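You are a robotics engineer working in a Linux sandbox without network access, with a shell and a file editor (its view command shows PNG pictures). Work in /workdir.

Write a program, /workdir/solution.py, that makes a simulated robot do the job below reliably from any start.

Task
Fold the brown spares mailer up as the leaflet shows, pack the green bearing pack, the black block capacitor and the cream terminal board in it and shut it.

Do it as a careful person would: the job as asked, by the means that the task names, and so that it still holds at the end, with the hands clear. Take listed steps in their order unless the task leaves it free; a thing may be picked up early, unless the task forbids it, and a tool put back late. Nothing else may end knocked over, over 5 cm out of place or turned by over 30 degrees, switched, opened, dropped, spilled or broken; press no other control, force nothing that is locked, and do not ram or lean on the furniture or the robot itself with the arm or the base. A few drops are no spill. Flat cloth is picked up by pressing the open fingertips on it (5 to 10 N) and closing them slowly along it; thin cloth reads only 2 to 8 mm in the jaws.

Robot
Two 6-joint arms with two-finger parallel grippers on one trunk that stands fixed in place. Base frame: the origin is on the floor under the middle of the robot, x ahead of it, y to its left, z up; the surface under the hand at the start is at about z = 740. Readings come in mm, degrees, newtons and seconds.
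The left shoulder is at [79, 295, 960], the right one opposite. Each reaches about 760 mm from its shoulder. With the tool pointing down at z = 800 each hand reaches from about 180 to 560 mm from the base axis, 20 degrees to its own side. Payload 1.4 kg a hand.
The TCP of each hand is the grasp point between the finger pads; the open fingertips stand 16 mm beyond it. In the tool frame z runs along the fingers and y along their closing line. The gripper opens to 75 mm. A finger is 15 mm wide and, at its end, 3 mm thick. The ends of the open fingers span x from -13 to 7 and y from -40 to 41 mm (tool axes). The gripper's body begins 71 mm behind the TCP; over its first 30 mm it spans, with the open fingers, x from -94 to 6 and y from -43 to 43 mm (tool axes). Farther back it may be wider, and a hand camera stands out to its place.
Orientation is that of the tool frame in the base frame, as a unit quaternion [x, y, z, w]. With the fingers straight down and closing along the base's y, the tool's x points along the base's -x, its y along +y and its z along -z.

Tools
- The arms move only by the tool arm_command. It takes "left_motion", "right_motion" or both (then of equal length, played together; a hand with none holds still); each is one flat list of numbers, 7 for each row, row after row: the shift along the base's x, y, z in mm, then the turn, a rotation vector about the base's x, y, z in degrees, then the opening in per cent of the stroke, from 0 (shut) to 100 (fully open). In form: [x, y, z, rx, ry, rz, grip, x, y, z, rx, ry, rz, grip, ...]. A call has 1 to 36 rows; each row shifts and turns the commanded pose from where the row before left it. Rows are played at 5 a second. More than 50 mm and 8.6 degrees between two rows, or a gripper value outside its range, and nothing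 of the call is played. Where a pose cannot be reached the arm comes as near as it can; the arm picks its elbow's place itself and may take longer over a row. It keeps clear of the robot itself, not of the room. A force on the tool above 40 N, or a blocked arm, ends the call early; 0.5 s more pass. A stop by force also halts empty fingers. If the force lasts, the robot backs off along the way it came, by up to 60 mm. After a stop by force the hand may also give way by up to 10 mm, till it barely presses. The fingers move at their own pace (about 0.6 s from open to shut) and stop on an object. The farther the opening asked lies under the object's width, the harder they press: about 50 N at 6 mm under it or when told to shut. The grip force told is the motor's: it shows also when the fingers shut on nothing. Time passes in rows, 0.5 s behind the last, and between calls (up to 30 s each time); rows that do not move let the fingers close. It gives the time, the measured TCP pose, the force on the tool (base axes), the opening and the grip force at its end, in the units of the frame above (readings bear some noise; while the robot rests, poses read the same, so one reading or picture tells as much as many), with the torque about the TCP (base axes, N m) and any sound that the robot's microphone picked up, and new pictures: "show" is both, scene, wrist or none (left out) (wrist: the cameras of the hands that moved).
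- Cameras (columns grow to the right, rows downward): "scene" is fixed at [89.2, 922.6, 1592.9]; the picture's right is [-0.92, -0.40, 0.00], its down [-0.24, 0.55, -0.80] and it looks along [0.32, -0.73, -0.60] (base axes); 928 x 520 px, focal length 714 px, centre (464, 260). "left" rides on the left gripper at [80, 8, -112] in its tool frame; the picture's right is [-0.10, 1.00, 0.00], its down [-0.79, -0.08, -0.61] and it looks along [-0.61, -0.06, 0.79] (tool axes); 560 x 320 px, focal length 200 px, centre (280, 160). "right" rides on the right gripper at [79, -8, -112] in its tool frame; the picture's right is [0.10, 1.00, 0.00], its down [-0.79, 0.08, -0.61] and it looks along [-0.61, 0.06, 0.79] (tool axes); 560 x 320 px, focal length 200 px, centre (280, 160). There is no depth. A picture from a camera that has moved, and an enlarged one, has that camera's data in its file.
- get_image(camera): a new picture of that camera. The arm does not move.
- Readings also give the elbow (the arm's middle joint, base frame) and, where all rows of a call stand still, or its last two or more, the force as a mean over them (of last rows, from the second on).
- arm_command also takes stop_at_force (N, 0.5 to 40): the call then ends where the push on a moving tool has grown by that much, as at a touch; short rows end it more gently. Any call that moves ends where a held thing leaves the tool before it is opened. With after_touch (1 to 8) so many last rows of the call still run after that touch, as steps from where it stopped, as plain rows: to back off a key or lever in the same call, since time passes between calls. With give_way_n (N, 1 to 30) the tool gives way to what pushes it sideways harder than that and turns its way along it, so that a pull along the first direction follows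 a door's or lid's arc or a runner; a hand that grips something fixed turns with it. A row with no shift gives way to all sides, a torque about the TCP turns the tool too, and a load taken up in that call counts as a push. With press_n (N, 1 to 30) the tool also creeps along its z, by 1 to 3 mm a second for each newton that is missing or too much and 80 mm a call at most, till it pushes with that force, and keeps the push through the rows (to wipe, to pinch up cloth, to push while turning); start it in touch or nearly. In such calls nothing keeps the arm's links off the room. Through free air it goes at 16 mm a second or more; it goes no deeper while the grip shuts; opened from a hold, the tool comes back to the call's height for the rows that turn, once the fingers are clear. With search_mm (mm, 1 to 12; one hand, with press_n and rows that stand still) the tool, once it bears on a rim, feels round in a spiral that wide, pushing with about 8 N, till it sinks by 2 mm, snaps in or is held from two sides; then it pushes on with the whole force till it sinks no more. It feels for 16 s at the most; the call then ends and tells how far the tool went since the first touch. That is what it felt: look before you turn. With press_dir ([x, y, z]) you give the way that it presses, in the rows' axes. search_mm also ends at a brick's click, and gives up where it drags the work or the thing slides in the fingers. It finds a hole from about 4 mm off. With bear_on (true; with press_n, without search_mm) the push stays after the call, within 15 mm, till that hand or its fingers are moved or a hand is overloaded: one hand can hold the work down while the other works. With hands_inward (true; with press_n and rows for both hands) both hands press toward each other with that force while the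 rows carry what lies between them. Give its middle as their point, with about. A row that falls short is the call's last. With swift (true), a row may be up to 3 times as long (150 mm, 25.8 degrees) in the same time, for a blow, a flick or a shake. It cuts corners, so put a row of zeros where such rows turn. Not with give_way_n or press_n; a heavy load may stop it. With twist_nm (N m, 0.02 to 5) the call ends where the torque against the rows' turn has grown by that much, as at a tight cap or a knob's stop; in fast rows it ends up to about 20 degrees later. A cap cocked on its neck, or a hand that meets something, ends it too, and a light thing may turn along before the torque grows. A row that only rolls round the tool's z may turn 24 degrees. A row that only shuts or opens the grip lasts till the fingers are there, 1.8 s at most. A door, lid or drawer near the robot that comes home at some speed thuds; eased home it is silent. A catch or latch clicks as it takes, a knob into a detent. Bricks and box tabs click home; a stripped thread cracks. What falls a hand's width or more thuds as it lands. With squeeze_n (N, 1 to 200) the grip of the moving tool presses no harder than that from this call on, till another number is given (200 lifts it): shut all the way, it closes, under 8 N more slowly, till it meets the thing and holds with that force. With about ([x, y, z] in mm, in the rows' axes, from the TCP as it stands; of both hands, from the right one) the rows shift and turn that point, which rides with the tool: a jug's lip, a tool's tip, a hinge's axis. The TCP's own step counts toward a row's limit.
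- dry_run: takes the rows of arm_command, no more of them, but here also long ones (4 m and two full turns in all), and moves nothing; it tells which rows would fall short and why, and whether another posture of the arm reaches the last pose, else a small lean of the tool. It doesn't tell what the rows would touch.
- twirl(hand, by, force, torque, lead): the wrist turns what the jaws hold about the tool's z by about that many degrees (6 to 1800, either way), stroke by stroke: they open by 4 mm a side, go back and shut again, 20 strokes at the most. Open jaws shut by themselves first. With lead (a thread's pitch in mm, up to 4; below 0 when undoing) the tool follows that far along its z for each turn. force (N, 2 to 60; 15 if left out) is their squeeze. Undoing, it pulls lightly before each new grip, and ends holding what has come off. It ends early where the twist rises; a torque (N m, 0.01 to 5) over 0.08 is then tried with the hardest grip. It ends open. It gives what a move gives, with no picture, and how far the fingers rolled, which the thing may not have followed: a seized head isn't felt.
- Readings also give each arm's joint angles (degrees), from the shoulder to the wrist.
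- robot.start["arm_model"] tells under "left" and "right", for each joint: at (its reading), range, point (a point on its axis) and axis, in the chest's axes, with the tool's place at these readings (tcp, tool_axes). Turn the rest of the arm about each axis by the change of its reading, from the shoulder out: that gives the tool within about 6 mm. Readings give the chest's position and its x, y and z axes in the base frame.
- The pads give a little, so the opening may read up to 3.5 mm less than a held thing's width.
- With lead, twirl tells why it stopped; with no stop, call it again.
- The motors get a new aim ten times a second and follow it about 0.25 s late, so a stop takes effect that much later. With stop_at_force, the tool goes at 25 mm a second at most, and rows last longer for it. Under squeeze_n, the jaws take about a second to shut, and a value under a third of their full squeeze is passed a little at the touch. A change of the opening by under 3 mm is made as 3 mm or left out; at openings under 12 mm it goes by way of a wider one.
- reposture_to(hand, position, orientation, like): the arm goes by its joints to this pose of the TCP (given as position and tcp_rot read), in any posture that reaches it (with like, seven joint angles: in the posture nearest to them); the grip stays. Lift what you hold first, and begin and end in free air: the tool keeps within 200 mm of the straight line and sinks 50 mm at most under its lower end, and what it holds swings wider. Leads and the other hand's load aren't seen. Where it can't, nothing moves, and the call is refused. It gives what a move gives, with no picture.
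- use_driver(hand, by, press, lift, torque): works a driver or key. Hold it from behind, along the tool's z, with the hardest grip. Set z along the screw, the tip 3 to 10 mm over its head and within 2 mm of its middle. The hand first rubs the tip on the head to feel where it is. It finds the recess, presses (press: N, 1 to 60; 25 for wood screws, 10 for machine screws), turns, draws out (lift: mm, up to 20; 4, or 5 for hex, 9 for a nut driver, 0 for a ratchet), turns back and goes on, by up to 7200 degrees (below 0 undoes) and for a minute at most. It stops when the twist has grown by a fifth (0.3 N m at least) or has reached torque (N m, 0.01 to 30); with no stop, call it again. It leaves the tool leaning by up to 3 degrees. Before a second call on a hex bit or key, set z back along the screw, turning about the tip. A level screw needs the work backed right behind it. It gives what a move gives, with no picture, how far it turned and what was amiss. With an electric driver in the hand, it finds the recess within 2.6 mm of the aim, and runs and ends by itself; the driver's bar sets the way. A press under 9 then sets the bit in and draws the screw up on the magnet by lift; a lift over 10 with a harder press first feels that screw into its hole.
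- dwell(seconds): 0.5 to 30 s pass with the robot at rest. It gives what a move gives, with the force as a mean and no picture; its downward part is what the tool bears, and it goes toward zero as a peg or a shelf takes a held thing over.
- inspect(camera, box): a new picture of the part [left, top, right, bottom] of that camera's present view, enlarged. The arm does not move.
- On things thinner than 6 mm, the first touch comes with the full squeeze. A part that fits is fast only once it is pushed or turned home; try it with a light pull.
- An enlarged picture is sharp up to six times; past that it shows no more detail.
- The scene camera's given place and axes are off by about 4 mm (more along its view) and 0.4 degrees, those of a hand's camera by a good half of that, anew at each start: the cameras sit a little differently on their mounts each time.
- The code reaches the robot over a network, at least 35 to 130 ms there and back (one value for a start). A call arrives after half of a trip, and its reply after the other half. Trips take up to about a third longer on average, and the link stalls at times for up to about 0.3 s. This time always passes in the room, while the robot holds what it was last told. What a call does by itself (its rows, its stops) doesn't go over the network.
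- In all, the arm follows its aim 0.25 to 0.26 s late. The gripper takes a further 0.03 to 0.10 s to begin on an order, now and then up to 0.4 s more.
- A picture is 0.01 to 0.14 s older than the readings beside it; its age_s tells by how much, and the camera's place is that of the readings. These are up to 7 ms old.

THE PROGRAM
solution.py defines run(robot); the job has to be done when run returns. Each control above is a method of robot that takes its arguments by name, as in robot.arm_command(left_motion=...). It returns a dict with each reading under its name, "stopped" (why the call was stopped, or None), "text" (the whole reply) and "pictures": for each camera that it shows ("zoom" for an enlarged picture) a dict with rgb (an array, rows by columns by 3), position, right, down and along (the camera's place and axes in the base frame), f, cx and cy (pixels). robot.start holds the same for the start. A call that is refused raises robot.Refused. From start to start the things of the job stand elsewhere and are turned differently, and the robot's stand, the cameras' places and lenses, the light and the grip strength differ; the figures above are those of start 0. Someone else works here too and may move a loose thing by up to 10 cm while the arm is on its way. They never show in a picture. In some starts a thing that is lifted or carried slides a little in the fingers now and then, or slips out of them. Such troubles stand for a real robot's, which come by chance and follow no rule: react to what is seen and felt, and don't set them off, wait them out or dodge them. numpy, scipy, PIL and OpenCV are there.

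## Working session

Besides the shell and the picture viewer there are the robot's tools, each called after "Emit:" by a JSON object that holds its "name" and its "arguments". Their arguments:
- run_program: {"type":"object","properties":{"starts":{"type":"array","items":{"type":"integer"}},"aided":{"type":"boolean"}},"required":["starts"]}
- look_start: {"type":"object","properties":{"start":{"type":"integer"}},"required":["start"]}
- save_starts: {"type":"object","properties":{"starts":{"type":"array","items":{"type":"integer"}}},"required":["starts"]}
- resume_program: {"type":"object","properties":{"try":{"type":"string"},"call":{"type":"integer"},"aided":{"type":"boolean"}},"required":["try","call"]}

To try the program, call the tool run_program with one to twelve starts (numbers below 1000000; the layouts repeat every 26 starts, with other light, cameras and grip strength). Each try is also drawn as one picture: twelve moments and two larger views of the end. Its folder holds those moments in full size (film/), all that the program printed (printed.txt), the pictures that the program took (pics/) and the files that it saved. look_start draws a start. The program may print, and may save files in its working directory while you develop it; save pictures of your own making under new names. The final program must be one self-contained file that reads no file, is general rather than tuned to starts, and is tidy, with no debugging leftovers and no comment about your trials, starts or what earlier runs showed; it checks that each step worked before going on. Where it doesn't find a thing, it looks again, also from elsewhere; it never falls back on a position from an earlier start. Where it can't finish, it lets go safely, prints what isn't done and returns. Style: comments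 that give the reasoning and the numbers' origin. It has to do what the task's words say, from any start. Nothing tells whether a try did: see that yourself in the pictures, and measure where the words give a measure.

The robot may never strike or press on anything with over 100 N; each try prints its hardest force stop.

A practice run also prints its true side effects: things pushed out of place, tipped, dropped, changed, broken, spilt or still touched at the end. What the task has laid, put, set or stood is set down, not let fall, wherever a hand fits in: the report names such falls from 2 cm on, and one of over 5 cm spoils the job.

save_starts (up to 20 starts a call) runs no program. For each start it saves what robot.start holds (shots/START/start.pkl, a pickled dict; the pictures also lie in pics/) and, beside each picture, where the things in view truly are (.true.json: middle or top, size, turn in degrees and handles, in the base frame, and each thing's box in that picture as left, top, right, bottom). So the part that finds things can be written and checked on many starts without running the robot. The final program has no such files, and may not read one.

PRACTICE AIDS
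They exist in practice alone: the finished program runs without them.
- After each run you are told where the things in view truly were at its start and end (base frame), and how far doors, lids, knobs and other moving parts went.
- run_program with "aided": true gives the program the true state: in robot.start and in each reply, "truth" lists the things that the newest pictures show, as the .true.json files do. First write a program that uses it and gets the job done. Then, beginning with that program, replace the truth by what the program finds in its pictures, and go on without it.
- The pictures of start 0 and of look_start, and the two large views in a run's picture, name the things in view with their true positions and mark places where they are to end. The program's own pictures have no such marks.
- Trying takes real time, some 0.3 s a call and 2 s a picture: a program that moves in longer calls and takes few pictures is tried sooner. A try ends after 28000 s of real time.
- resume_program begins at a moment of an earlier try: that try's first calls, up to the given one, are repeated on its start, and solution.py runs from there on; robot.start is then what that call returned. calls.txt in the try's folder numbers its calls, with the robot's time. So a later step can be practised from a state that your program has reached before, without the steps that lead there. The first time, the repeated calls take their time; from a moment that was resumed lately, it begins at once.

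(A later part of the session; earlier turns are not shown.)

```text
start 89: the program ran to its end; ended at 926 s after 428 calls; force stops 0; side effects: none; picture: runs/076_start89/film.png
truly, at the start (base frame, mm): brown spares mailer middle [435.0, 146.0, 741.0], turned -99.0 degrees; green bearing pack middle [474.0, 382.0, 749.0], turned 94.0 degrees; brown spares mailer inside top [439.0, 145.0, 743.0], turned -99.0 degrees; black block capacitor middle [624.0, 224.0, 753.0], turned 132.0 degrees; cream terminal board middle [526.0, -251.0, 751.0], turned -37.0 degrees; brown spares mailer left front ear middle [369.0, 267.0, 742.0], turned to 0.0 degrees (shut 90.0, open 0.0); brown spares mailer right front ear middle [335.0, 51.0, 742.0], turned to -0.0 degrees (shut 90.0, open 0.0); brown spares mailer right inner wall middle [407.0, -34.0, 741.0], turned to 0.0 degrees (shut 90.0, open 0.0); brown spares mailer right wall top middle [412.0, -2.0, 741.0], turned to -0.0 degrees (shut 90.0, open 0.0); brown spares mailer left outer wall middle [454.0, 262.0, 742.0], turned to 0.0 degrees (shut 90.0, open 0.0); brown spares mailer left wall top middle [459.0, 294.0, 742.0], turned to -0.0 degrees (shut 90.0, open 0.0); brown spares mailer front wall middle [351.0, 159.0, 742.0], turned to -0.0 degrees (shut 90.0, open 0.0); brown spares mailer left inner wall middle [464.0, 325.0, 742.0], turned to -0.0 degrees (shut 90.0, open 0.0); brown spares mailer right outer wall middle [417.0, 30.0, 741.0], turned to -0.0 degrees (shut 90.0, open 0.0); brown spares mailer left back ear middle [536.0, 241.0, 742.0], turned to 0.0 degrees (shut 90.0, open 0.0); brown spares mailer right back ear middle [501.0, 24.0, 741.0], turned to 0.0 degrees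 (shut 90.0, open 0.0)
truly, at the end (base frame, mm): brown spares mailer middle [421.0, -21.0, 741.0], turned -89.0 degrees; brown spares mailer inside top [425.0, -21.0, 743.0], turned -89.0 degrees; black block capacitor middle [415.0, -30.0, 753.0], turned -179.0 degrees; cream terminal board middle [419.0, -70.0, 754.0], turned -177.0 degrees; brown spares mailer right wall top middle [422.0, -107.0, 800.0], turned to 81.2 degrees (shut 90.0, open 0.0); brown spares mailer right front ear middle [390.0, -107.0, 770.0], turned to 89.5 degrees (shut 90.0, open 0.0); brown spares mailer left wall top middle [419.0, 64.0, 800.0], turned to 80.2 degrees (shut 90.0, open 0.0); brown spares mailer right outer wall middle [423.0, -110.0, 771.0], turned to 89.6 degrees (shut 90.0, open 0.0); brown spares mailer right lid wing middle [422.0, -97.0, 776.0], turned to 94.4 degrees (shut 90.0, open 0.0); brown spares mailer right inner wall middle [422.0, -103.0, 772.0], turned to 98.0 degrees (shut 90.0, open 0.0); brown spares mailer left front ear middle [387.0, 63.0, 770.0], turned to 89.5 degrees (shut 90.0, open 0.0); brown spares mailer right back ear middle [453.0, -106.0, 769.0], turned to 89.5 degrees (shut 90.0, open 0.0); brown spares mailer left outer wall middle [419.0, 67.0, 771.0], turned to 89.6 degrees (shut 90.0, open 0.0); brown spares mailer lid middle [421.0, -21.0, 797.0], turned to 91.1 degrees (shut 90.0, open 0.0); brown spares mailer left inner wall middle [419.0, 60.0, 772.0], turned to 99.0 degrees (shut 90.0, open 0.0); brown spares mailer left lid wing middle [419.0, 53.0, 776.0], turned to 96.3 degrees (shut 90.0, open 0.0)
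truly, parts that move: brown spares mailer left front ear turns from 90 (shut) to 0 (open) degrees: 0 at the start, -14.9 to 152.8 on the way, 89.5 at the end; brown spares mailer right front ear turns from 90 (shut) to 0 (open) degrees: -0 at the start, -14.9 to 150.2 on the way, 89.5 at the end; brown spares mailer right inner wall turns from 90 (shut) to 0 (open) degrees: 0 at the start, -0.4 to 109.3 on the way, 98 at the end; brown spares mailer right wall top turns from 90 (shut) to 0 (open) degrees: -0 at the start, -0 to 99.1 on the way, 81.2 at the end; brown spares mailer left outer wall turns from 90 (shut) to 0 (open) degrees: 0 at the start, -0.1 to 90.7 on the way, 89.6 at the end; brown spares mailer left wall top turns from 90 (shut) to 0 (open) degrees: -0 at the start, -0 to 96.3 on the way, 80.2 at the end; brown spares mailer front wall turns from 90 (shut) to 0 (open) degrees: -0 at the start, -0.1 to 142 on the way, 89.1 at the end; brown spares mailer left inner wall turns from 90 (shut) to 0 (open) degrees: -0 at the start, -0.4 to 110.6 on the way, 99 at the end

start 91: the program ran to its end; ended at 839 s after 389 calls; force stops 0; side effects: none; picture: runs/076_start91/film.png
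truly, at the start (base frame, mm): brown spares mailer middle [408.0, 33.0, 742.0], turned -70.0 degrees; green bearing pack middle [488.0, 294.0, 749.0], turned -94.0 degrees; brown spares mailer inside top [411.0, 34.0, 743.0], turned -70.0 degrees; black block capacitor middle [391.0, 344.0, 750.0], turned -33.0 degrees; cream terminal board middle [475.0, -297.0, 751.0], turned 77.0 degrees; brown spares mailer front wall middle [328.0, 3.0, 742.0], turned to -0.0 degrees (shut 90.0, open 0.0); brown spares mailer left inner wall middle [344.0, 203.0, 742.0], turned to -0.0 degrees (shut 90.0, open 0.0); brown spares mailer right front ear middle [367.0, -100.0, 742.0], turned to -0.0 degrees (shut 90.0, open 0.0); brown spares mailer left wall top middle [355.0, 173.0, 742.0], turned to -0.0 degrees (shut 90.0, open 0.0); brown spares mailer left outer wall middle [367.0, 143.0, 742.0], turned to -0.0 degrees (shut 90.0, open 0.0); brown spares mailer left front ear middle [291.0, 106.0, 742.0], turned to -0.0 degrees (shut 90.0, open 0.0); brown spares mailer left back ear middle [448.0, 165.0, 742.0], turned to -0.0 degrees (shut 90.0, open 0.0); brown spares mailer right outer wall middle [449.0, -77.0, 742.0], turned to -0.0 degrees (shut 90.0, open 0.0); brown spares mailer right wall top middle [460.0, -108.0, 742.0], turned to -0.0 degrees (shut 90.0, open 0.0); brown spares mailer right inner wall middle [471.0, -138.0, 742.0], turned to -0.0 degrees (shut 90.0, open 0.0); brown spares mailer left lid wing middle [533.0, 184.0, 742.0], turned to -0.0 degrees (shut 90.0, open 0.0)
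truly, at the end (base frame, mm): brown spares mailer middle [416.0, 3.0, 741.0], turned -89.0 degrees; green bearing pack middle [416.0, 5.0, 752.0], turned -179.0 degrees; brown spares mailer inside top [420.0, 3.0, 743.0], turned -89.0 degrees; cream terminal board middle [413.0, -39.0, 754.0], turned -179.0 degrees; brown spares mailer left wall top middle [415.0, 88.0, 800.0], turned to 80.7 degrees (shut 90.0, open 0.0); brown spares mailer right wall top middle [417.0, -82.0, 800.0], turned to 81.1 degrees (shut 90.0, open 0.0); brown spares mailer left front ear middle [383.0, 88.0, 769.0], turned to 89.5 degrees (shut 90.0, open 0.0); brown spares mailer right front ear middle [385.0, -82.0, 769.0], turned to 89.5 degrees (shut 90.0, open 0.0); brown spares mailer left outer wall middle [415.0, 92.0, 771.0], turned to 89.6 degrees (shut 90.0, open 0.0); brown spares mailer left lid wing middle [416.0, 79.0, 776.0], turned to 94.1 degrees (shut 90.0, open 0.0); brown spares mailer left inner wall middle [415.0, 85.0, 772.0], turned to 98.5 degrees (shut 90.0, open 0.0); brown spares mailer right outer wall middle [417.0, -85.0, 771.0], turned to 89.6 degrees (shut 90.0, open 0.0); brown spares mailer right lid wing middle [418.0, -73.0, 776.0], turned to 92.8 degrees (shut 90.0, open 0.0); brown spares mailer right inner wall middle [417.0, -78.0, 772.0], turned to 98.1 degrees (shut 90.0, open 0.0); brown spares mailer left back ear middle [446.0, 89.0, 769.0], turned to 89.5 degrees (shut 90.0, open 0.0); brown spares mailer right back ear middle [448.0, -81.0, 769.0], turned to 89.5 degrees (shut 90.0, open 0.0)
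truly, parts that move: brown spares mailer front wall turns from 90 (shut) to 0 (open) degrees: -0 at the start, -0 to 148.1 on the way, 89.3 at the end; brown spares mailer left inner wall turns from 90 (shut) to 0 (open) degrees: -0 at the start, -0.4 to 100.8 on the way, 98.5 at the end; brown spares mailer right front ear turns from 90 (shut) to 0 (open) degrees: -0 at the start, -32.8 to 151.1 on the way, 89.5 at the end; brown spares mailer left wall top turns from 90 (shut) to 0 (open) degrees: -0 at the start, -0 to 99 on the way, 80.7 at the end; brown spares mailer left outer wall turns from 90 (shut) to 0 (open) degrees: -0 at the start, -0.1 to 90.5 on the way, 89.6 at the end; brown spares mailer left front ear turns from 90 (shut) to 0 (open) degrees: -0 at the start, -32.8 to 151 on the way, 89.5 at the end; brown spares mailer left back ear turns from 90 (shut) to 0 (open) degrees: -0 at the start, -4.6 to 152.8 on the way, 89.5 at the end; brown spares mailer right outer wall turns from 90 (shut) to 0 (open) degrees: -0 at the start, -0.1 to 90.5 on the way, 89.6 at the end

start 93: the program ran to its end; ended at 943 s after 458 calls; force stops 0; side effects: none; picture: runs/076_start93/film.png
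truly, at the start (base frame, mm): brown spares mailer middle [395.0, 125.0, 742.0], turned -71.0 degrees; green bearing pack middle [389.0, 307.0, 752.0], turned 154.0 degrees; brown spares mailer inside top [399.0, 126.0, 743.0], turned -71.0 degrees; black block capacitor middle [506.0, 294.0, 753.0], turned 8.0 degrees; cream terminal board middle [355.0, -271.0, 751.0], turned -39.0 degrees; brown spares mailer left inner wall middle [337.0, 297.0, 741.0], turned to 0.0 degrees (shut 90.0, open 0.0); brown spares mailer left wall top middle [347.0, 267.0, 742.0], turned to 0.0 degrees (shut 90.0, open 0.0); brown spares mailer left front ear middle [280.0, 202.0, 742.0], turned to -0.0 degrees (shut 90.0, open 0.0); brown spares mailer right front ear middle [351.0, -6.0, 742.0], turned to -0.0 degrees (shut 90.0, open 0.0); brown spares mailer left outer wall middle [358.0, 236.0, 742.0], turned to -0.0 degrees (shut 90.0, open 0.0); brown spares mailer front wall middle [315.0, 98.0, 742.0], turned to -0.0 degrees (shut 90.0, open 0.0); brown spares mailer left back ear middle [440.0, 256.0, 742.0], turned to 0.0 degrees (shut 90.0, open 0.0); brown spares mailer right outer wall middle [433.0, 14.0, 742.0], turned to 0.0 degrees (shut 90.0, open 0.0); brown spares mailer right wall top middle [443.0, -17.0, 742.0], turned to -0.0 degrees (shut 90.0, open 0.0); brown spares mailer right inner wall middle [454.0, -47.0, 742.0], turned to -0.0 degrees (shut 90.0, open 0.0); brown spares mailer back wall middle [477.0, 152.0, 742.0], turned to 0.0 degrees (shut 90.0, open 0.0)
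truly, at the end (base frame, mm): brown spares mailer middle [406.0, -8.0, 741.0], turned -91.0 degrees; green bearing pack middle [411.0, 29.0, 752.0], turned 89.0 degrees; brown spares mailer inside top [410.0, -8.0, 743.0], turned -91.0 degrees; black block capacitor middle [406.0, -17.0, 753.0], turned -1.0 degrees; cream terminal board middle [406.0, -55.0, 754.0], turned 179.0 degrees; brown spares mailer right wall top middle [405.0, -94.0, 800.0], turned to 81.1 degrees (shut 90.0, open 0.0); brown spares mailer left wall top middle [407.0, 77.0, 800.0], turned to 79.7 degrees (shut 90.0, open 0.0); brown spares mailer right outer wall middle [404.0, -97.0, 771.0], turned to 89.6 degrees (shut 90.0, open 0.0); brown spares mailer right lid wing middle [405.0, -84.0, 776.0], turned to 93.3 degrees (shut 90.0, open 0.0); brown spares mailer right inner wall middle [405.0, -90.0, 772.0], turned to 98.1 degrees (shut 90.0, open 0.0); brown spares mailer left outer wall middle [407.0, 80.0, 771.0], turned to 89.6 degrees (shut 90.0, open 0.0); brown spares mailer left lid wing middle [407.0, 67.0, 776.0], turned to 94.3 degrees (shut 90.0, open 0.0); brown spares mailer left inner wall middle [407.0, 73.0, 772.0], turned to 99.5 degrees (shut 90.0, open 0.0); brown spares mailer lid middle [406.0, -8.0, 797.0], turned to 91.1 degrees (shut 90.0, open 0.0); brown spares mailer front wall middle [349.0, -7.0, 770.0], turned to 89.1 degrees (shut 90.0, open 0.0); brown spares mailer tuck flap middle [352.0, -7.0, 769.0], turned to 88.5 degrees (shut 90.0, open 0.0)
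truly, parts that move: brown spares mailer left inner wall turns from 90 (shut) to 0 (open) degrees: 0 at the start, -0.4 to 104.1 on the way, 99.5 at the end; brown spares mailer left wall top turns from 90 (shut) to 0 (open) degrees: 0 at the start, -0.1 to 94.6 on the way, 79.7 at the end; brown spares mailer left front ear turns from 90 (shut) to 0 (open) degrees: -0 at the start, -33.3 to 153 on the way, 89.5 at the end; brown spares mailer right front ear turns from 90 (shut) to 0 (open) degrees: -0 at the start, -33.3 to 148.4 on the way, 89.5 at the end; brown spares mailer left outer wall turns from 90 (shut) to 0 (open) degrees: -0 at the start, -0.1 to 90.4 on the way, 89.6 at the end; brown spares mailer front wall turns from 90 (shut) to 0 (open) degrees: -0 at the start, -0.1 to 148.2 on the way, 89.1 at the end; brown spares mailer left back ear turns from 90 (shut) to 0 (open) degrees: 0 at the start, -4.2 to 148.2 on the way, 89.5 at the end; brown spares mailer right outer wall turns from 90 (shut) to 0 (open) degrees: 0 at the start, -0.1 to 90.4 on the way, 89.6 at the end

start 95: the program ran to its end; ended at 844 s after 398 calls; force stops 1, the hardest at 40 N; side effects: none; picture: runs/076_start95/film.png
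truly, at the start (base frame, mm): brown spares mailer middle [493.0, 22.0, 742.0], turned -141.0 degrees; green bearing pack middle [439.0, 220.0, 749.0], turned -101.0 degrees; brown spares mailer inside top [495.0, 19.0, 743.0], turned -141.0 degrees; black block capacitor middle [455.0, 365.0, 750.0], turned 79.0 degrees; cream terminal board middle [405.0, -330.0, 751.0], turned -33.0 degrees; brown spares mailer right inner wall middle [351.0, -92.0, 742.0], turned to -0.0 degrees (shut 90.0, open 0.0); brown spares mailer right wall top middle [376.0, -72.0, 742.0], turned to -0.0 degrees (shut 90.0, open 0.0); brown spares mailer right front ear middle [354.0, 18.0, 742.0], turned to -0.0 degrees (shut 90.0, open 0.0); brown spares mailer right outer wall middle [401.0, -52.0, 742.0], turned to -0.0 degrees (shut 90.0, open 0.0); brown spares mailer front wall middle [439.0, 88.0, 742.0], turned to -0.0 degrees (shut 90.0, open 0.0); brown spares mailer right back ear middle [460.0, -113.0, 742.0], turned to -0.0 degrees (shut 90.0, open 0.0); brown spares mailer left front ear middle [525.0, 156.0, 742.0], turned to -0.0 degrees (shut 90.0, open 0.0); brown spares mailer right lid wing middle [523.0, -172.0, 742.0], turned to -0.0 degrees (shut 90.0, open 0.0); brown spares mailer back wall middle [547.0, -45.0, 742.0], turned to -0.1 degrees (shut 90.0, open 0.0); brown spares mailer left outer wall middle [584.0, 96.0, 742.0], turned to -0.0 degrees (shut 90.0, open 0.0); brown spares mailer left wall top middle [609.0, 116.0, 742.0], turned to -0.0 degrees (shut 90.0, open 0.0)
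truly, at the end (base frame, mm): brown spares mailer middle [413.0, -15.0, 741.0], turned -83.0 degrees; green bearing pack middle [412.0, -16.0, 752.0], turned -173.0 degrees; brown spares mailer inside top [417.0, -14.0, 743.0], turned -83.0 degrees; cream terminal board middle [418.0, -59.0, 754.0], turned -173.0 degrees; brown spares mailer right wall top middle [424.0, -99.0, 800.0], turned to 81.6 degrees (shut 90.0, open 0.0); brown spares mailer left wall top middle [402.0, 70.0, 800.0], turned to 81.7 degrees (shut 90.0, open 0.0); brown spares mailer right front ear middle [393.0, -103.0, 770.0], turned to 89.5 degrees (shut 90.0, open 0.0); brown spares mailer right outer wall middle [425.0, -102.0, 771.0], turned to 89.6 degrees (shut 90.0, open 0.0); brown spares mailer right lid wing middle [423.0, -89.0, 776.0], turned to 94.7 degrees (shut 90.0, open 0.0); brown spares mailer right inner wall middle [424.0, -95.0, 772.0], turned to 97.6 degrees (shut 90.0, open 0.0); brown spares mailer left front ear middle [371.0, 66.0, 770.0], turned to 89.5 degrees (shut 90.0, open 0.0); brown spares mailer left outer wall middle [402.0, 73.0, 771.0], turned to 89.6 degrees (shut 90.0, open 0.0); brown spares mailer left lid wing middle [404.0, 60.0, 776.0], turned to 94.7 degrees (shut 90.0, open 0.0); brown spares mailer left inner wall middle [403.0, 66.0, 772.0], turned to 97.5 degrees (shut 90.0, open 0.0); brown spares mailer right back ear middle [455.0, -95.0, 769.0], turned to 89.5 degrees (shut 90.0, open 0.0); brown spares mailer lid middle [414.0, -14.0, 797.0], turned to 91.1 degrees (shut 90.0, open 0.0)
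truly, parts that move: brown spares mailer right inner wall turns from 90 (shut) to 0 (open) degrees: -0 at the start, -0.4 to 107.2 on the way, 97.6 at the end; brown spares mailer right wall top turns from 90 (shut) to 0 (open) degrees: -0 at the start, -0 to 96.9 on the way, 81.6 at the end; brown spares mailer right front ear turns from 90 (shut) to 0 (open) degrees: -0 at the start, -39.6 to 150 on the way, 89.5 at the end; brown spares mailer right outer wall turns from 90 (shut) to 0 (open) degrees: -0 at the start, -0.1 to 90.4 on the way, 89.6 at the end; brown spares mailer front wall turns from 90 (shut) to 0 (open) degrees: -0 at the start, -0.1 to 149.6 on the way, 89.1 at the end; brown spares mailer right back ear turns from 90 (shut) to 0 (open) degrees: -0 at the start, -9 to 146.7 on the way, 89.5 at the end; brown spares mailer left front ear turns from 90 (shut) to 0 (open) degrees: -0 at the start, -39.6 to 147.7 on the way, 89.5 at the end; brown spares mailer right lid wing turns from 90 (shut) to 0 (open) degrees: -0 at the start, -0 to 160.8 on the way, 94.7 at the end

start 97: the program ran to its end; ended at 906 s after 416 calls; force stops 0; side effects: none; picture: runs/076_start97/film.png
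truly, at the start (base frame, mm): brown spares mailer middle [408.0, 32.0, 742.0], turned -153.0 degrees; green bearing pack middle [306.0, 298.0, 749.0], turned -29.0 degrees; brown spares mailer inside top [410.0, 28.0, 743.0], turned -153.0 degrees; black block capacitor middle [524.0, 265.0, 750.0], turned 73.0 degrees; cream terminal board middle [317.0, -369.0, 751.0], turned -3.0 degrees; brown spares mailer right back ear middle [349.0, -93.0, 742.0], turned to -0.0 degrees (shut 90.0, open 0.0); brown spares mailer right wall top middle [275.0, -37.0, 742.0], turned to -0.0 degrees (shut 90.0, open 0.0); brown spares mailer right inner wall middle [247.0, -52.0, 742.0], turned to -0.0 degrees (shut 90.0, open 0.0); brown spares mailer right outer wall middle [304.0, -22.0, 742.0], turned to -0.0 degrees (shut 90.0, open 0.0); brown spares mailer right lid wing middle [399.0, -164.0, 742.0], turned to -0.0 degrees (shut 90.0, open 0.0); brown spares mailer front wall middle [369.0, 108.0, 742.0], turned to -0.0 degrees (shut 90.0, open 0.0); brown spares mailer back wall middle [448.0, -44.0, 742.0], turned to -0.1 degrees (shut 90.0, open 0.0); brown spares mailer left front ear middle [467.0, 157.0, 742.0], turned to -0.0 degrees (shut 90.0, open 0.0); brown spares mailer right front ear middle [272.0, 56.0, 742.0], turned to -0.0 degrees (shut 90.0, open 0.0); brown spares mailer lid middle [486.0, -118.0, 742.0], turned to -0.0 degrees (shut 90.0, open 0.0); brown spares mailer tuck flap middle [523.0, -190.0, 742.0], turned to 0.0 degrees (shut 90.0, open 0.0)
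truly, at the end (base frame, mm): brown spares mailer middle [413.0, -7.0, 741.0], turned -86.0 degrees; brown spares mailer inside top [417.0, -6.0, 743.0], turned -86.0 degrees; brown spares mailer right wall top middle [419.0, -92.0, 800.0], turned to 81.1 degrees (shut 90.0, open 0.0); brown spares mailer left wall top middle [408.0, 78.0, 800.0], turned to 79.7 degrees (shut 90.0, open 0.0); brown spares mailer right front ear middle [387.0, -94.0, 770.0], turned to 89.5 degrees (shut 90.0, open 0.0); brown spares mailer right outer wall middle [419.0, -95.0, 771.0], turned to 89.6 degrees (shut 90.0, open 0.0); brown spares mailer right lid wing middle [418.0, -82.0, 776.0], turned to 93.4 degrees (shut 90.0, open 0.0); brown spares mailer left front ear middle [376.0, 76.0, 770.0], turned to 89.5 degrees (shut 90.0, open 0.0); brown spares mailer right inner wall middle [418.0, -88.0, 772.0], turned to 98.1 degrees (shut 90.0, open 0.0); brown spares mailer left outer wall middle [408.0, 82.0, 771.0], turned to 89.6 degrees (shut 90.0, open 0.0); brown spares mailer left lid wing middle [409.0, 69.0, 776.0], turned to 94.6 degrees (shut 90.0, open 0.0); brown spares mailer left inner wall middle [408.0, 75.0, 772.0], turned to 99.5 degrees (shut 90.0, open 0.0); brown spares mailer right back ear middle [450.0, -90.0, 769.0], turned to 89.5 degrees (shut 90.0, open 0.0); brown spares mailer left back ear middle [439.0, 80.0, 769.0], turned to 89.5 degrees (shut 90.0, open 0.0); brown spares mailer lid middle [414.0, -7.0, 797.0], turned to 91.2 degrees (shut 90.0, open 0.0); brown spares mailer front wall middle [356.0, -10.0, 770.0], turned to 89.1 degrees (shut 90.0, open 0.0)
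truly, parts that move: brown spares mailer right back ear turns from 90 (shut) to 0 (open) degrees: -0 at the start, -7.2 to 150.8 on the way, 89.5 at the end; brown spares mailer right wall top turns from 90 (shut) to 0 (open) degrees: -0 at the start, -0 to 98.8 on the way, 81.1 at the end; brown spares mailer right inner wall turns from 90 (shut) to 0 (open) degrees: -0 at the start, -0.4 to 102.3 on the way, 98.1 at the end; brown spares mailer right outer wall turns from 90 (shut) to 0 (open) degrees: -0 at the start, -0.1 to 90.4 on the way, 89.6 at the end; brown spares mailer right lid wing turns from 90 (shut) to 0 (open) degrees: -0 at the start, -1.2 to 158.4 on the way, 93.4 at the end; brown spares mailer front wall turns from 90 (shut) to 0 (open) degrees: -0 at the start, -0 to 148.3 on the way, 89.1 at the end; brown spares mailer back wall turns from 90 (shut) to 0 (open) degrees: -0.1 at the start, -0.1 to 138.3 on the way, 91.3 at the end; brown spares mailer left front ear turns from 90 (shut) to 0 (open) degrees: -0 at the start, -33.9 to 150.7 on the way, 89.5 at the end

start 100: the program ran to its end; ended at 940 s after 447 calls; force stops 0; side effects: none; picture: runs/076_start100/film.png
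truly, at the start (base frame, mm): brown spares mailer middle [359.0, 154.0, 742.0], turned -94.0 degrees; green bearing pack middle [386.0, 357.0, 752.0], turned 35.0 degrees; brown spares mailer inside top [363.0, 154.0, 743.0], turned -94.0 degrees; black block capacitor middle [274.0, 348.0, 750.0], turned 35.0 degrees; cream terminal board middle [505.0, -191.0, 751.0], turned -138.0 degrees; brown spares mailer left front ear middle [284.0, 270.0, 742.0], turned to -0.0 degrees (shut 90.0, open 0.0); brown spares mailer right front ear middle [267.0, 51.0, 742.0], turned to -0.0 degrees (shut 90.0, open 0.0); brown spares mailer right inner wall middle [346.0, -27.0, 742.0], turned to 0.0 degrees (shut 90.0, open 0.0); brown spares mailer right wall top middle [348.0, 5.0, 742.0], turned to 0.0 degrees (shut 90.0, open 0.0); brown spares mailer left wall top middle [371.0, 304.0, 742.0], turned to -0.0 degrees (shut 90.0, open 0.0); brown spares mailer left outer wall middle [368.0, 271.0, 742.0], turned to 0.0 degrees (shut 90.0, open 0.0); brown spares mailer right outer wall middle [351.0, 37.0, 742.0], turned to -0.0 degrees (shut 90.0, open 0.0); brown spares mailer left inner wall middle [373.0, 335.0, 741.0], turned to 0.0 degrees (shut 90.0, open 0.0); brown spares mailer front wall middle [275.0, 161.0, 742.0], turned to -0.0 degrees (shut 90.0, open 0.0); brown spares mailer right back ear middle [435.0, 38.0, 741.0], turned to 0.0 degrees (shut 90.0, open 0.0); brown spares mailer left back ear middle [452.0, 257.0, 741.0], turned to 0.0 degrees (shut 90.0, open 0.0)
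truly, at the end (base frame, mm): brown spares mailer middle [410.0, -17.0, 741.0], turned -92.0 degrees; green bearing pack middle [403.0, 21.0, 752.0], turned -93.0 degrees; brown spares mailer inside top [414.0, -17.0, 743.0], turned -92.0 degrees; black block capacitor middle [406.0, -25.0, 753.0], turned 177.0 degrees; cream terminal board middle [405.0, -64.0, 754.0], turned -3.0 degrees; brown spares mailer right wall top middle [407.0, -102.0, 800.0], turned to 80.8 degrees (shut 90.0, open 0.0); brown spares mailer left wall top middle [412.0, 68.0, 800.0], turned to 80.4 degrees (shut 90.0, open 0.0); brown spares mailer right outer wall middle [407.0, -105.0, 771.0], turned to 89.6 degrees (shut 90.0, open 0.0); brown spares mailer right lid wing middle [408.0, -92.0, 776.0], turned to 94.1 degrees (shut 90.0, open 0.0); brown spares mailer right inner wall middle [407.0, -98.0, 772.0], turned to 98.4 degrees (shut 90.0, open 0.0); brown spares mailer left outer wall middle [412.0, 71.0, 771.0], turned to 89.6 degrees (shut 90.0, open 0.0); brown spares mailer left lid wing middle [412.0, 59.0, 776.0], turned to 93.1 degrees (shut 90.0, open 0.0); brown spares mailer left inner wall middle [412.0, 64.0, 772.0], turned to 98.8 degrees (shut 90.0, open 0.0); brown spares mailer lid middle [410.0, -17.0, 797.0], turned to 91.1 degrees (shut 90.0, open 0.0); brown spares mailer front wall middle [353.0, -15.0, 770.0], turned to 89.1 degrees (shut 90.0, open 0.0); brown spares mailer tuck flap middle [356.0, -15.0, 769.0], turned to 88.4 degrees (shut 90.0, open 0.0)
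truly, parts that move: brown spares mailer left front ear turns from 90 (shut) to 0 (open) degrees: -0 at the start, -42.6 to 152.5 on the way, 89.5 at the end; brown spares mailer right front ear turns from 90 (shut) to 0 (open) degrees: -0 at the start, -42.6 to 148.5 on the way, 89.5 at the end; brown spares mailer right inner wall turns from 90 (shut) to 0 (open) degrees: 0 at the start, -0.5 to 101.3 on the way, 98.4 at the end; brown spares mailer right wall top turns from 90 (shut) to 0 (open) degrees: 0 at the start, 0 to 99 on the way, 80.8 at the end; brown spares mailer left wall top turns from 90 (shut) to 0 (open) degrees: -0 at the start, -0 to 98.6 on the way, 80.4 at the end; brown spares mailer left outer wall turns from 90 (shut) to 0 (open) degrees: 0 at the start, -0.1 to 90.6 on the way, 89.6 at the end; brown spares mailer right outer wall turns from 90 (shut) to 0 (open) degrees: -0 at the start, -0.1 to 90.5 on the way, 89.6 at the end; brown spares mailer left inner wall turns from 90 (shut) to 0 (open) degrees: 0 at the start, -0.3 to 104 on the way, 98.8 at the end

start 102: the program ran to its end; ended at 1069 s after 491 calls; force stops 1, the hardest at 40 N; side effects: none; picture: runs/076_start102/film.png
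truly, at the start (base frame, mm): brown spares mailer middle [499.0, -73.0, 742.0], turned 59.0 degrees; green bearing pack middle [474.0, 231.0, 749.0], turned 51.0 degrees; brown spares mailer inside top [496.0, -71.0, 743.0], turned 59.0 degrees; black block capacitor middle [620.0, 203.0, 750.0], turned -24.0 degrees; cream terminal board middle [536.0, -452.0, 751.0], turned 161.0 degrees; brown spares mailer left back ear middle [370.0, -123.0, 742.0], turned to -0.0 degrees (shut 90.0, open 0.0); brown spares mailer left lid wing middle [303.0, -68.0, 742.0], turned to -0.0 degrees (shut 90.0, open 0.0); brown spares mailer left inner wall middle [405.0, -228.0, 742.0], turned to -0.0 degrees (shut 90.0, open 0.0); brown spares mailer left wall top middle [421.0, -201.0, 742.0], turned to -0.0 degrees (shut 90.0, open 0.0); brown spares mailer left outer wall middle [438.0, -173.0, 742.0], turned to -0.0 degrees (shut 90.0, open 0.0); brown spares mailer lid middle [355.0, 15.0, 742.0], turned to -0.0 degrees (shut 90.0, open 0.0); brown spares mailer back wall middle [426.0, -29.0, 742.0], turned to -0.1 degrees (shut 90.0, open 0.0); brown spares mailer tuck flap middle [286.0, 57.0, 742.0], turned to 0.0 degrees (shut 90.0, open 0.0); brown spares mailer left front ear middle [514.0, -211.0, 742.0], turned to -0.0 degrees (shut 90.0, open 0.0); brown spares mailer front wall middle [572.0, -117.0, 742.0], turned to -0.0 degrees (shut 90.0, open 0.0); brown spares mailer right lid wing middle [405.0, 99.0, 742.0], turned to -0.0 degrees (shut 90.0, open 0.0)
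truly, at the end (base frame, mm): brown spares mailer middle [425.0, -20.0, 741.0], turned -86.0 degrees; green bearing pack middle [421.0, 23.0, 752.0], turned 4.0 degrees; brown spares mailer inside top [429.0, -20.0, 743.0], turned -86.0 degrees; black block capacitor middle [422.0, -22.0, 753.0], turned -176.0 degrees; cream terminal board middle [429.0, -61.0, 754.0], turned 3.0 degrees; brown spares mailer right wall top middle [430.0, -105.0, 800.0], turned to 80.8 degrees (shut 90.0, open 0.0); brown spares mailer right front ear middle [398.0, -107.0, 770.0], turned to 89.5 degrees (shut 90.0, open 0.0); brown spares mailer left wall top middle [420.0, 65.0, 800.0], turned to 79.8 degrees (shut 90.0, open 0.0); brown spares mailer right outer wall middle [431.0, -108.0, 771.0], turned to 89.6 degrees (shut 90.0, open 0.0); brown spares mailer right lid wing middle [430.0, -95.0, 776.0], turned to 93.9 degrees (shut 90.0, open 0.0); brown spares mailer right inner wall middle [430.0, -101.0, 772.0], turned to 98.4 degrees (shut 90.0, open 0.0); brown spares mailer left front ear middle [388.0, 63.0, 770.0], turned to 89.5 degrees (shut 90.0, open 0.0); brown spares mailer left outer wall middle [419.0, 68.0, 771.0], turned to 89.6 degrees (shut 90.0, open 0.0); brown spares mailer right back ear middle [461.0, -103.0, 769.0], turned to 89.5 degrees (shut 90.0, open 0.0); brown spares mailer lid middle [425.0, -20.0, 797.0], turned to 91.1 degrees (shut 90.0, open 0.0); brown spares mailer left inner wall middle [420.0, 61.0, 772.0], turned to 99.4 degrees (shut 90.0, open 0.0)
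truly, parts that move: brown spares mailer left back ear turns from 90 (shut) to 0 (open) degrees: -0 at the start, -3.4 to 148.5 on the way, 89.5 at the end; brown spares mailer left lid wing turns from 90 (shut) to 0 (open) degrees: -0 at the start, -0 to 159 on the way, 94 at the end; brown spares mailer left inner wall turns from 90 (shut) to 0 (open) degrees: -0 at the start, -0.4 to 109.7 on the way, 99.4 at the end; brown spares mailer left wall top turns from 90 (shut) to 0 (open) degrees: -0 at the start, -0.1 to 97.1 on the way, 79.8 at the end; brown spares mailer left outer wall turns from 90 (shut) to 0 (open) degrees: -0 at the start, -0.2 to 90.5 on the way, 89.6 at the end; brown spares mailer lid turns from 90 (shut) to 0 (open) degrees: -0 at the start, -45.7 to 91.1 on the way, 91.1 at the end; brown spares mailer back wall turns from 90 (shut) to 0 (open) degrees: -0.1 at the start, -0.1 to 136.3 on the way, 91.3 at the end; brown spares mailer tuck flap turns from 90 (shut) to 0 (open) degrees: 0 at the start, -1.3 to 125.2 on the way, 88.5 at the end
```

```bash
cd /workdir
ls runs/076_start87/pics | head -20; ls runs/076_start87/pics | wc -l; cut -c1-120 runs/076_start87/calls.txt | head -24; ls runs/076_start85/pics | tail -20; cut -c1-100 runs/076_start85/calls.txt | tail -60
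```

```text
000_left.json
000_left.png
000_right.json
000_right.png
000_scene.json
000_scene.png
002_scene.json
002_scene.png
004_scene.json
004_scene.png
005_zoom.json
005_zoom.png
006_left.json
006_left.png
006_right.json
006_right.png
007_left.json
007_left.png
007_right.json
007_right.png
242
1 3.1 s arm_command
2 3.2 s get_image
3 6.6 s arm_command
4 6.7 s get_image
5 7.4 s inspect
6 10.7 s arm_command
7 15.0 s arm_command
8 19.3 s arm_command
9 22.4 s arm_command
10 27.3 s arm_command
11 31.0 s arm_command
12 38.1 s arm_command
13 41.7 s arm_command
14 46.9 s arm_command
15 55.9 s arm_command
16 61.4 s arm_command
17 65.3 s arm_command
18 70.2 s arm_command
19 72.3 s inspect
20 75.7 s arm_command
21 75.8 s get_image
22 76.6 s inspect
23 80.4 s arm_command
24 84.8 s arm_command
205_zoom.json
205_zoom.png
211_zoom.json
211_zoom.png
212_zoom.json
212_zoom.png
213_zoom.json
213_zoom.png
219_zoom.json
219_zoom.png
220_zoom.json
220_zoom.png
221_zoom.json
221_zoom.png
228_zoom.json
228_zoom.png
229_zoom.json
229_zoom.png
230_zoom.json
230_zoom.png
140 358.7 s arm_command
141 362.0 s arm_command
142 367.5 s dwell
143 374.6 s arm_command
144 374.7 s inspect
145 375.0 s inspect
146 375.1 s inspect
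147 395.2 s arm_command
148 395.9 s arm_command
149 396.8 s arm_command
150 400.0 s arm_command
151 405.5 s dwell
152 412.6 s arm_command
153 412.6 s inspect
154 412.8 s inspect
155 413.0 s inspect
156 428.8 s arm_command
157 429.6 s arm_command
158 430.4 s arm_command
159 433.6 s arm_command
160 439.1 s dwell
161 446.2 s arm_command
162 446.3 s inspect
163 446.5 s inspect
164 446.6 s inspect
165 459.9 s arm_command
166 460.7 s arm_command
167 461.5 s arm_command
168 462.3 s arm_command
169 465.4 s arm_command
170 471.0 s dwell
171 478.1 s arm_command
172 478.3 s inspect
173 478.5 s inspect
174 478.7 s inspect
175 495.9 s arm_command
176 499.0 s arm_command
177 504.6 s dwell
178 511.6 s arm_command
179 511.7 s inspect
180 511.9 s inspect
181 512.0 s inspect
182 524.9 s arm_command
183 528.0 s arm_command
184 533.6 s dwell
185 540.6 s arm_command
186 540.7 s inspect
187 540.9 s inspect
188 541.0 s inspect
189 558.6 s arm_command
190 559.4 s arm_command
191 562.5 s arm_command
192 568.1 s dwell
193 575.1 s arm_command
194 575.2 s inspect
195 575.5 s inspect
196 575.6 s inspect
197 585.1 s arm_command
198 586.5 s arm_command
199 587.7 s arm_command
```

View /workdir/runs/076_start87/film.png

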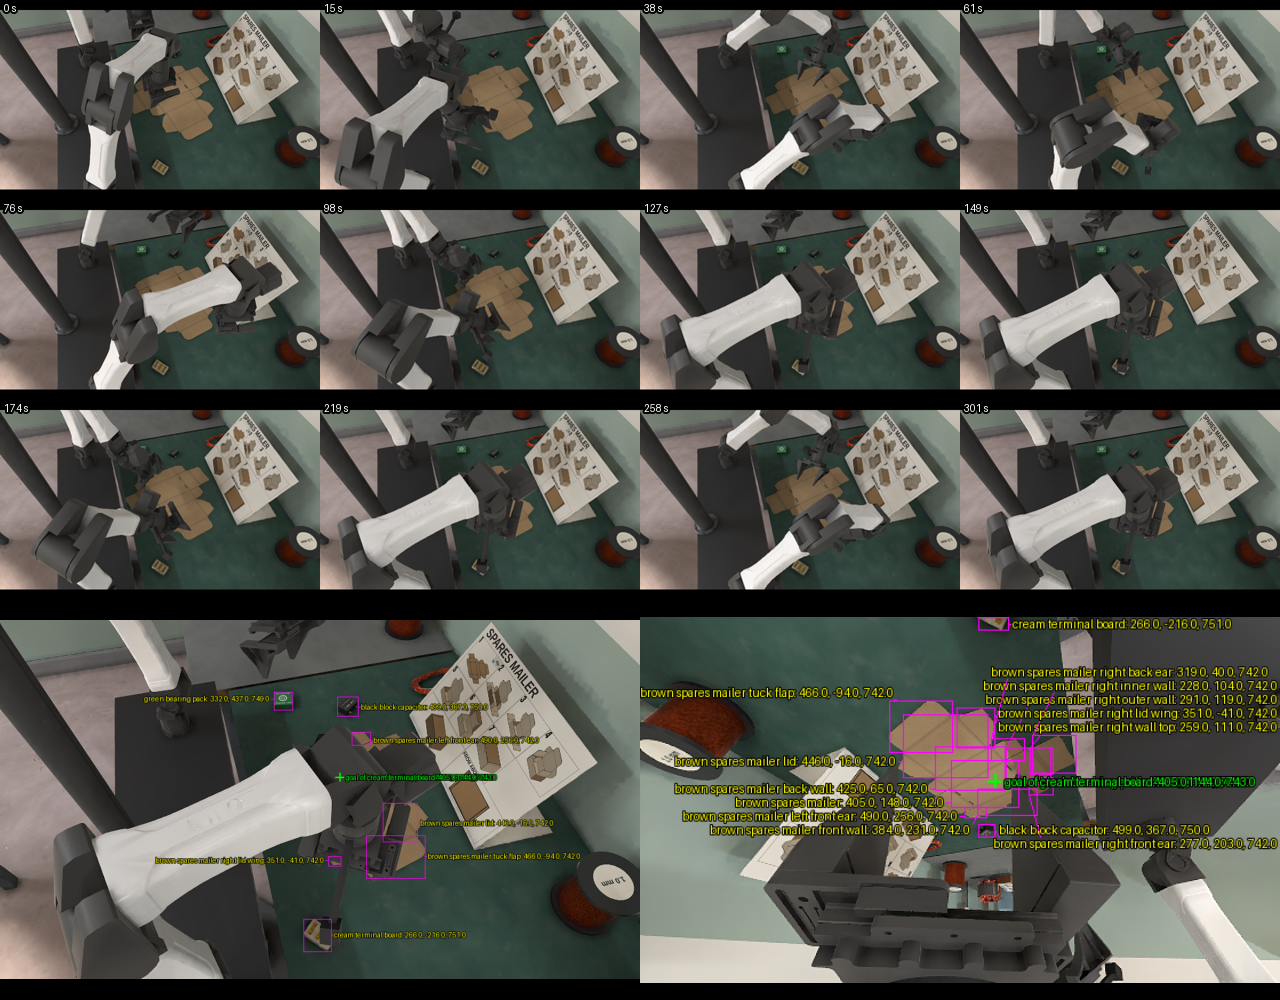

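```bash
cd /workdir; ls src t; cat src/f_watch.py
```

```text
src:
a_base.py
b_arm.py
c_mailer.py
d_sight.py
dev.py
f_watch.py
g_parts.py
h_place.py
k_fold.py
l_walls.py
m_sides.py
n_lid.py

t:
a.py
b.py
c.py
d1.py
dry.py
empty.py
f.py
m1.py
m2.py
mock.py
r.py

# Joint readings, the same for both arms. At REST a hand waits high beside the mailer and its camera
# has all of it in view. The SURVEY postures keep each hand to its own side, 75 mm over the table or
# more, and were chosen so that together they best pin down the errors of the working postures.
REST = (16, -9, 98, 76, 77, -37)
SURVEY = [REST, (54, -11, 124, 67, 117, -80), (-2, 49, 65, 73, 55, -93), (-1, 29, 97, 76, 50, -91),
          (46, -3, 150, -7, 119, -56), (54, -15, 144, 35, 140, -8), (12, 51, 78, 76, 54, 47),
          (18, 37, 98, 58, 60, 59), (-28, 18, 123, 25, 29, 93), REST, (12, 15, 138, -15, 53, -33),
          (14, 12, 136, 4, 43, -45), REST]
ASIDE = (-19, *REST[1:])    # leaves the other hand the whole table
LOOKOUTS = [REST, (-12, 5, 100, 70, 85, -10), (10, 25, 65, 75, 85, 30)]
FIXED = (1e-3, 1e-3)
WIDE = (30, 22, 16, 12, 8, 6, 4, 3, 2, 2)


def sight_blank(view, guesses):
    """Fit this view's camera to the flat blank. Gives the blank's place that did it, the moved view
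    and the covariance of its camera, or None if under 90 of the rim's 230 points show."""
    best = (90, None)
    for box in guesses:
        moved = copy.copy(view)
        (found,), covariance = fit(box, [moved], FIXED, {}, WIDE)
        if found > best[0]:
            best = found, (box, moved, covariance[-7:-1, -7:-1])
    return best[1]


def adjust_arm(arm, shots):
    """Find the joints' offsets, the foot's shift and tilt and the camera's mount that bring the
    camera to where each picture of the blank shows it to have been. Gives each picture's misfit."""
    def misfits(values):
        arm.offset, arm.shift, arm.tilt, arm.mount = np.split(values, [6, 9, 11])
        for q, position, axes, weight in shots:
            p, now = arm.camera(q)
            yield weight @ np.r_[axes.T @ (p - position), rotvec(axes.T @ now)]

    # The errors' usual sizes. The arms' weight tips the trunk forward by about a degree.
    spread = np.repeat([3, 15, 0.6, 2.3, 4.5, 0.25], [6, 3, 2, 2, 1, 3])
    usual = -1.0 * (np.arange(17) == 10)
    values = least_squares(lambda v: np.concatenate([*misfits(v), (v - usual) / spread]),
                           np.r_[arm.offset, arm.shift, arm.tilt, arm.mount], loss="soft_l1",
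                           f_scale=2, x_scale="jac", max_nfev=4).x
    return [np.linalg.norm(misfit) for misfit in misfits(values)]


class Watch(Rig):
    """What the cameras tell: the arms' errors, and where the mailer and the parts are."""

    def __init__(self, robot):
        super().__init__(robot)
        self.parts = the_parts()
        self.free = set(NAMES[1:])      # the creases that are not locked yet
        self.eyes = {name: View(picture, picture["position"], camera_axes(picture), (6, 0.5))
                     for name, picture in robot.start["pictures"].items()}

    def give_room(self, arm):
        self.other(arm).posture(ASIDE)

    def stand_by(self, posture=REST):
        """Bring both hands, which are clear of the work, to a posture and let them come to rest.
        One that is across on the other's side goes first."""
        for arm in sorted(self.arms, key=Arm.across, reverse=True):
            first = arm.across() > 0
            if arm.rows or np.abs(arm.wanted - posture).max() > 1:
                arm.posture(posture, OPEN).wait(2)
            if first:
                self.meet()
        self.play()
        self.regain(posture)

    def view(self, camera, points=None, slack=(1.5, 0.25)):
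        """A new view by that camera, enlarged to what shows these points if any are given."""
        eye = self.eyes[camera]
        if camera != "scene":
            eye.position, eye.axes = getattr(self, camera).camera()
        if points is None:
            picture = self.robot.get_image(camera=camera)["pictures"][camera]
        else:
            pixels = eye.project(points)
            low = np.clip(pixels.min(0), 0, eye.size - 60)
            box = [int(v) for v in (*low, *np.clip(pixels.max(0), low + 60, eye.size))]
            picture = self.robot.inspect(camera=camera, box=box)["pictures"]["zoom"]
        hands = self.left.hand() + self.right.hand()
        return View(picture, eye.position, eye.axes, slack, eye.cast, hands)

    def views(self, points=None, posture=REST):
        """Use all three cameras, with the hands in that posture."""
        self.stand_by(posture)
        return [self.view(camera, points) for camera in self.eyes]

    def round_mailer(self, margin, angles={}):
        axes, origins = self.box.but(angles).placed()
        rim = np.einsum("pij,pj->pi", axes[RIM_PANELS], RIM_POINTS) + origins[RIM_PANELS]
        return np.vstack([rim + margin * way for way in (X, -X, Y, -Y, Z)])

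    # ---- calibration

    def calibrate(self):
        """The flat blank is the target: its die-cut is known and it lies on the table. The scene
        camera says where, and both arms are then brought to agree with that. The survey counts
        only if the blank lay still meanwhile."""
        for posture in LOOKOUTS * 2:
            for arm in self.arms:
                arm.posture(posture)
            self.play()
            view = self.view("scene", slack=(6, 0.5))
            if not (seen := sight_blank(view, flat_candidates([view]))):
                continue
            self.box = seen[0]
            view = self.view("scene", self.round_mailer(40), (6, 0.5))
            fit(self.box, [view], (30, 5), {}, WIDE)
            self.eyes["scene"].position, self.eyes["scene"].axes = view.position, view.axes
            views = self.survey()
            after = copy.copy(self.box)
            (found,), _ = fit(after, [self.view("scene", self.round_mailer(40), FIXED)], (10, 3), {})
            moved = np.linalg.norm(after.centre - self.box.centre) + 3 * abs(after.yaw - self.box.yaw)
            print('   moved', moved, found)  #d
            if views and found > 90 and moved < 2.5:
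                return views
        raise Stuck("the flat blank could not be measured")

    def survey(self):
        """Gives the views taken, or none if too few of them agree on an arm's errors."""
        shots, misfits, views = {arm: [] for arm in self.arms}, {}, []
        for posture in SURVEY:
            for arm in self.arms:
                arm.posture(posture, OPEN).wait(2)
            self.play(show="wrist")
            for arm in self.arms:
                view = View(self.reply["pictures"][arm.name], *arm.camera(), (30, 5),
                            self.eyes[arm.name].cast, arm.hand())
                if not (seen := sight_blank(view, [self.box]) or sight_blank(view, flat_candidates([view]))):
                    continue
                box, view, covariance = seen
                back = turn(Z, self.box.yaw - box.yaw)
                view.position = [*self.box.centre, 0] + back @ (view.position - [*box.centre, 0])
                view.axes = back @ view.axes
                # The readings' rounding adds some 0.07 degree and 0.3 mm to each picture's error.
                weight = np.linalg.cholesky(np.linalg.inv(
                    covariance + np.diag(np.repeat([0.3, 0.07], 3) ** 2))).T
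                shots[arm].append((arm.q, view.position, view.axes, weight))
                misfits[arm] = adjust_arm(arm, shots[arm])
                views.append(view)
        for arm in self.arms: print('  ', arm.name, np.array(misfits[arm]), arm.offset, arm.shift, arm.tilt, arm.mount)  #d
        return views if all(np.sum(np.less(misfits.get(arm, []), 5)) >= 6 for arm in self.arms) else []

    # ---- the parts

    def floor_at(self, centre):
        """The height of what a part lies on there: the card, or the table."""
        place = (complex(*centre) - complex(*self.box.centre)) / heading(self.box.yaw)
        panel = SHEET[tuple(np.clip([place.imag + 300, place.real + 300], 0, 599).astype(int))]
        flat = panel and all(abs(self.box.angles[name]) < 25 for name in lineage(NAMES[panel - 1]))
        return TABLE + CARD * bool(flat)

    def spot(self, part, views, guesses, least=1.12):
        """Put the part where it matches the views best near one of the guesses, if well enough."""
        score, centre, yaw = max((match_part(part, views, guess, self.floor_at(guess))
                                  for guess in guesses), key=lambda match: match[0])
        print('   spot', part.name, f'{score:.2f}', centre, yaw)  #d
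        if score > least:
            part.centre, part.yaw, part.floor = centre, yaw, self.floor_at(centre)
            if part.period == 360 and len(views) == 1 and turned_round(views[0], centre, yaw, part.floor):
                part.centre, part.yaw = centre - turn(Z, yaw)[:2, 1] * LUGS, yaw + 180
        return score > least

    def find(self, part, views=()):
        """Seek a part all over the table, from other places too if it doesn't show. A far part
        covers few pixels, so the likeliest places are also looked at enlarged."""
        if views and self.spot(part, views, part_candidates(part, views)):
            return
        views = []
        for posture in LOOKOUTS:
            views += self.views(posture=posture)
            guesses = part_candidates(part, views)
            if self.spot(part, views, guesses):
                return
            for guess in guesses:
                if self.spot(part, self.views(corners((150, 150, 25), *guess, TABLE), posture), [guess]):
                    return
        # Things that only resemble a part seldom score this much, and a close-up checks it before any grip.
        if not self.spot(part, views, guesses, 0.97):
            raise Stuck(f"the {part.name} was not found")

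    # ---- the mailer

    def look(self, expected={}, worked=()):
        """Measure the mailer after a step that worked some creases and should have left these
        angles. If it isn't where it was, it is sought in whole pictures and from other places."""
        points = np.vstack([self.round_mailer(60), self.round_mailer(60, expected)])
        for posture in [REST, *LOOKOUTS]:
            views = self.views(points, posture)
            score, share, box = locate(self.box.but(expected), views, worked, self.free)
            if share < 0.8 or any(abs(box.angles[name] - expected[name]) > 15 for name in worked):
                score, share, box = max((score, share, box), locate(self.box, views, worked, self.free),
                                        key=lambda match: match[0])
            self.looked(views, expected, worked, share, box)  #d
            if share > 0.7 and (points is None or np.linalg.norm(box.centre - self.box.centre) < 40):
                self.box = box
                return
            points = None
        raise Stuck("the mailer was lost from sight")

    def look_flat(self):
        for posture in LOOKOUTS:
            views = self.views(posture=posture)
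            found, box = max(((sum(fit(box, copy.deepcopy(views), (30, 5), {}, WIDE)[0]), box)
                              for box in flat_candidates(views, 2)), key=lambda match: match[0])
            print('   flat', found, box.centre, box.yaw)  #d
            if found > 200:
                self.box = box.but(self.box.angles)
                return
        raise Stuck("the blank was lost from sight")
```

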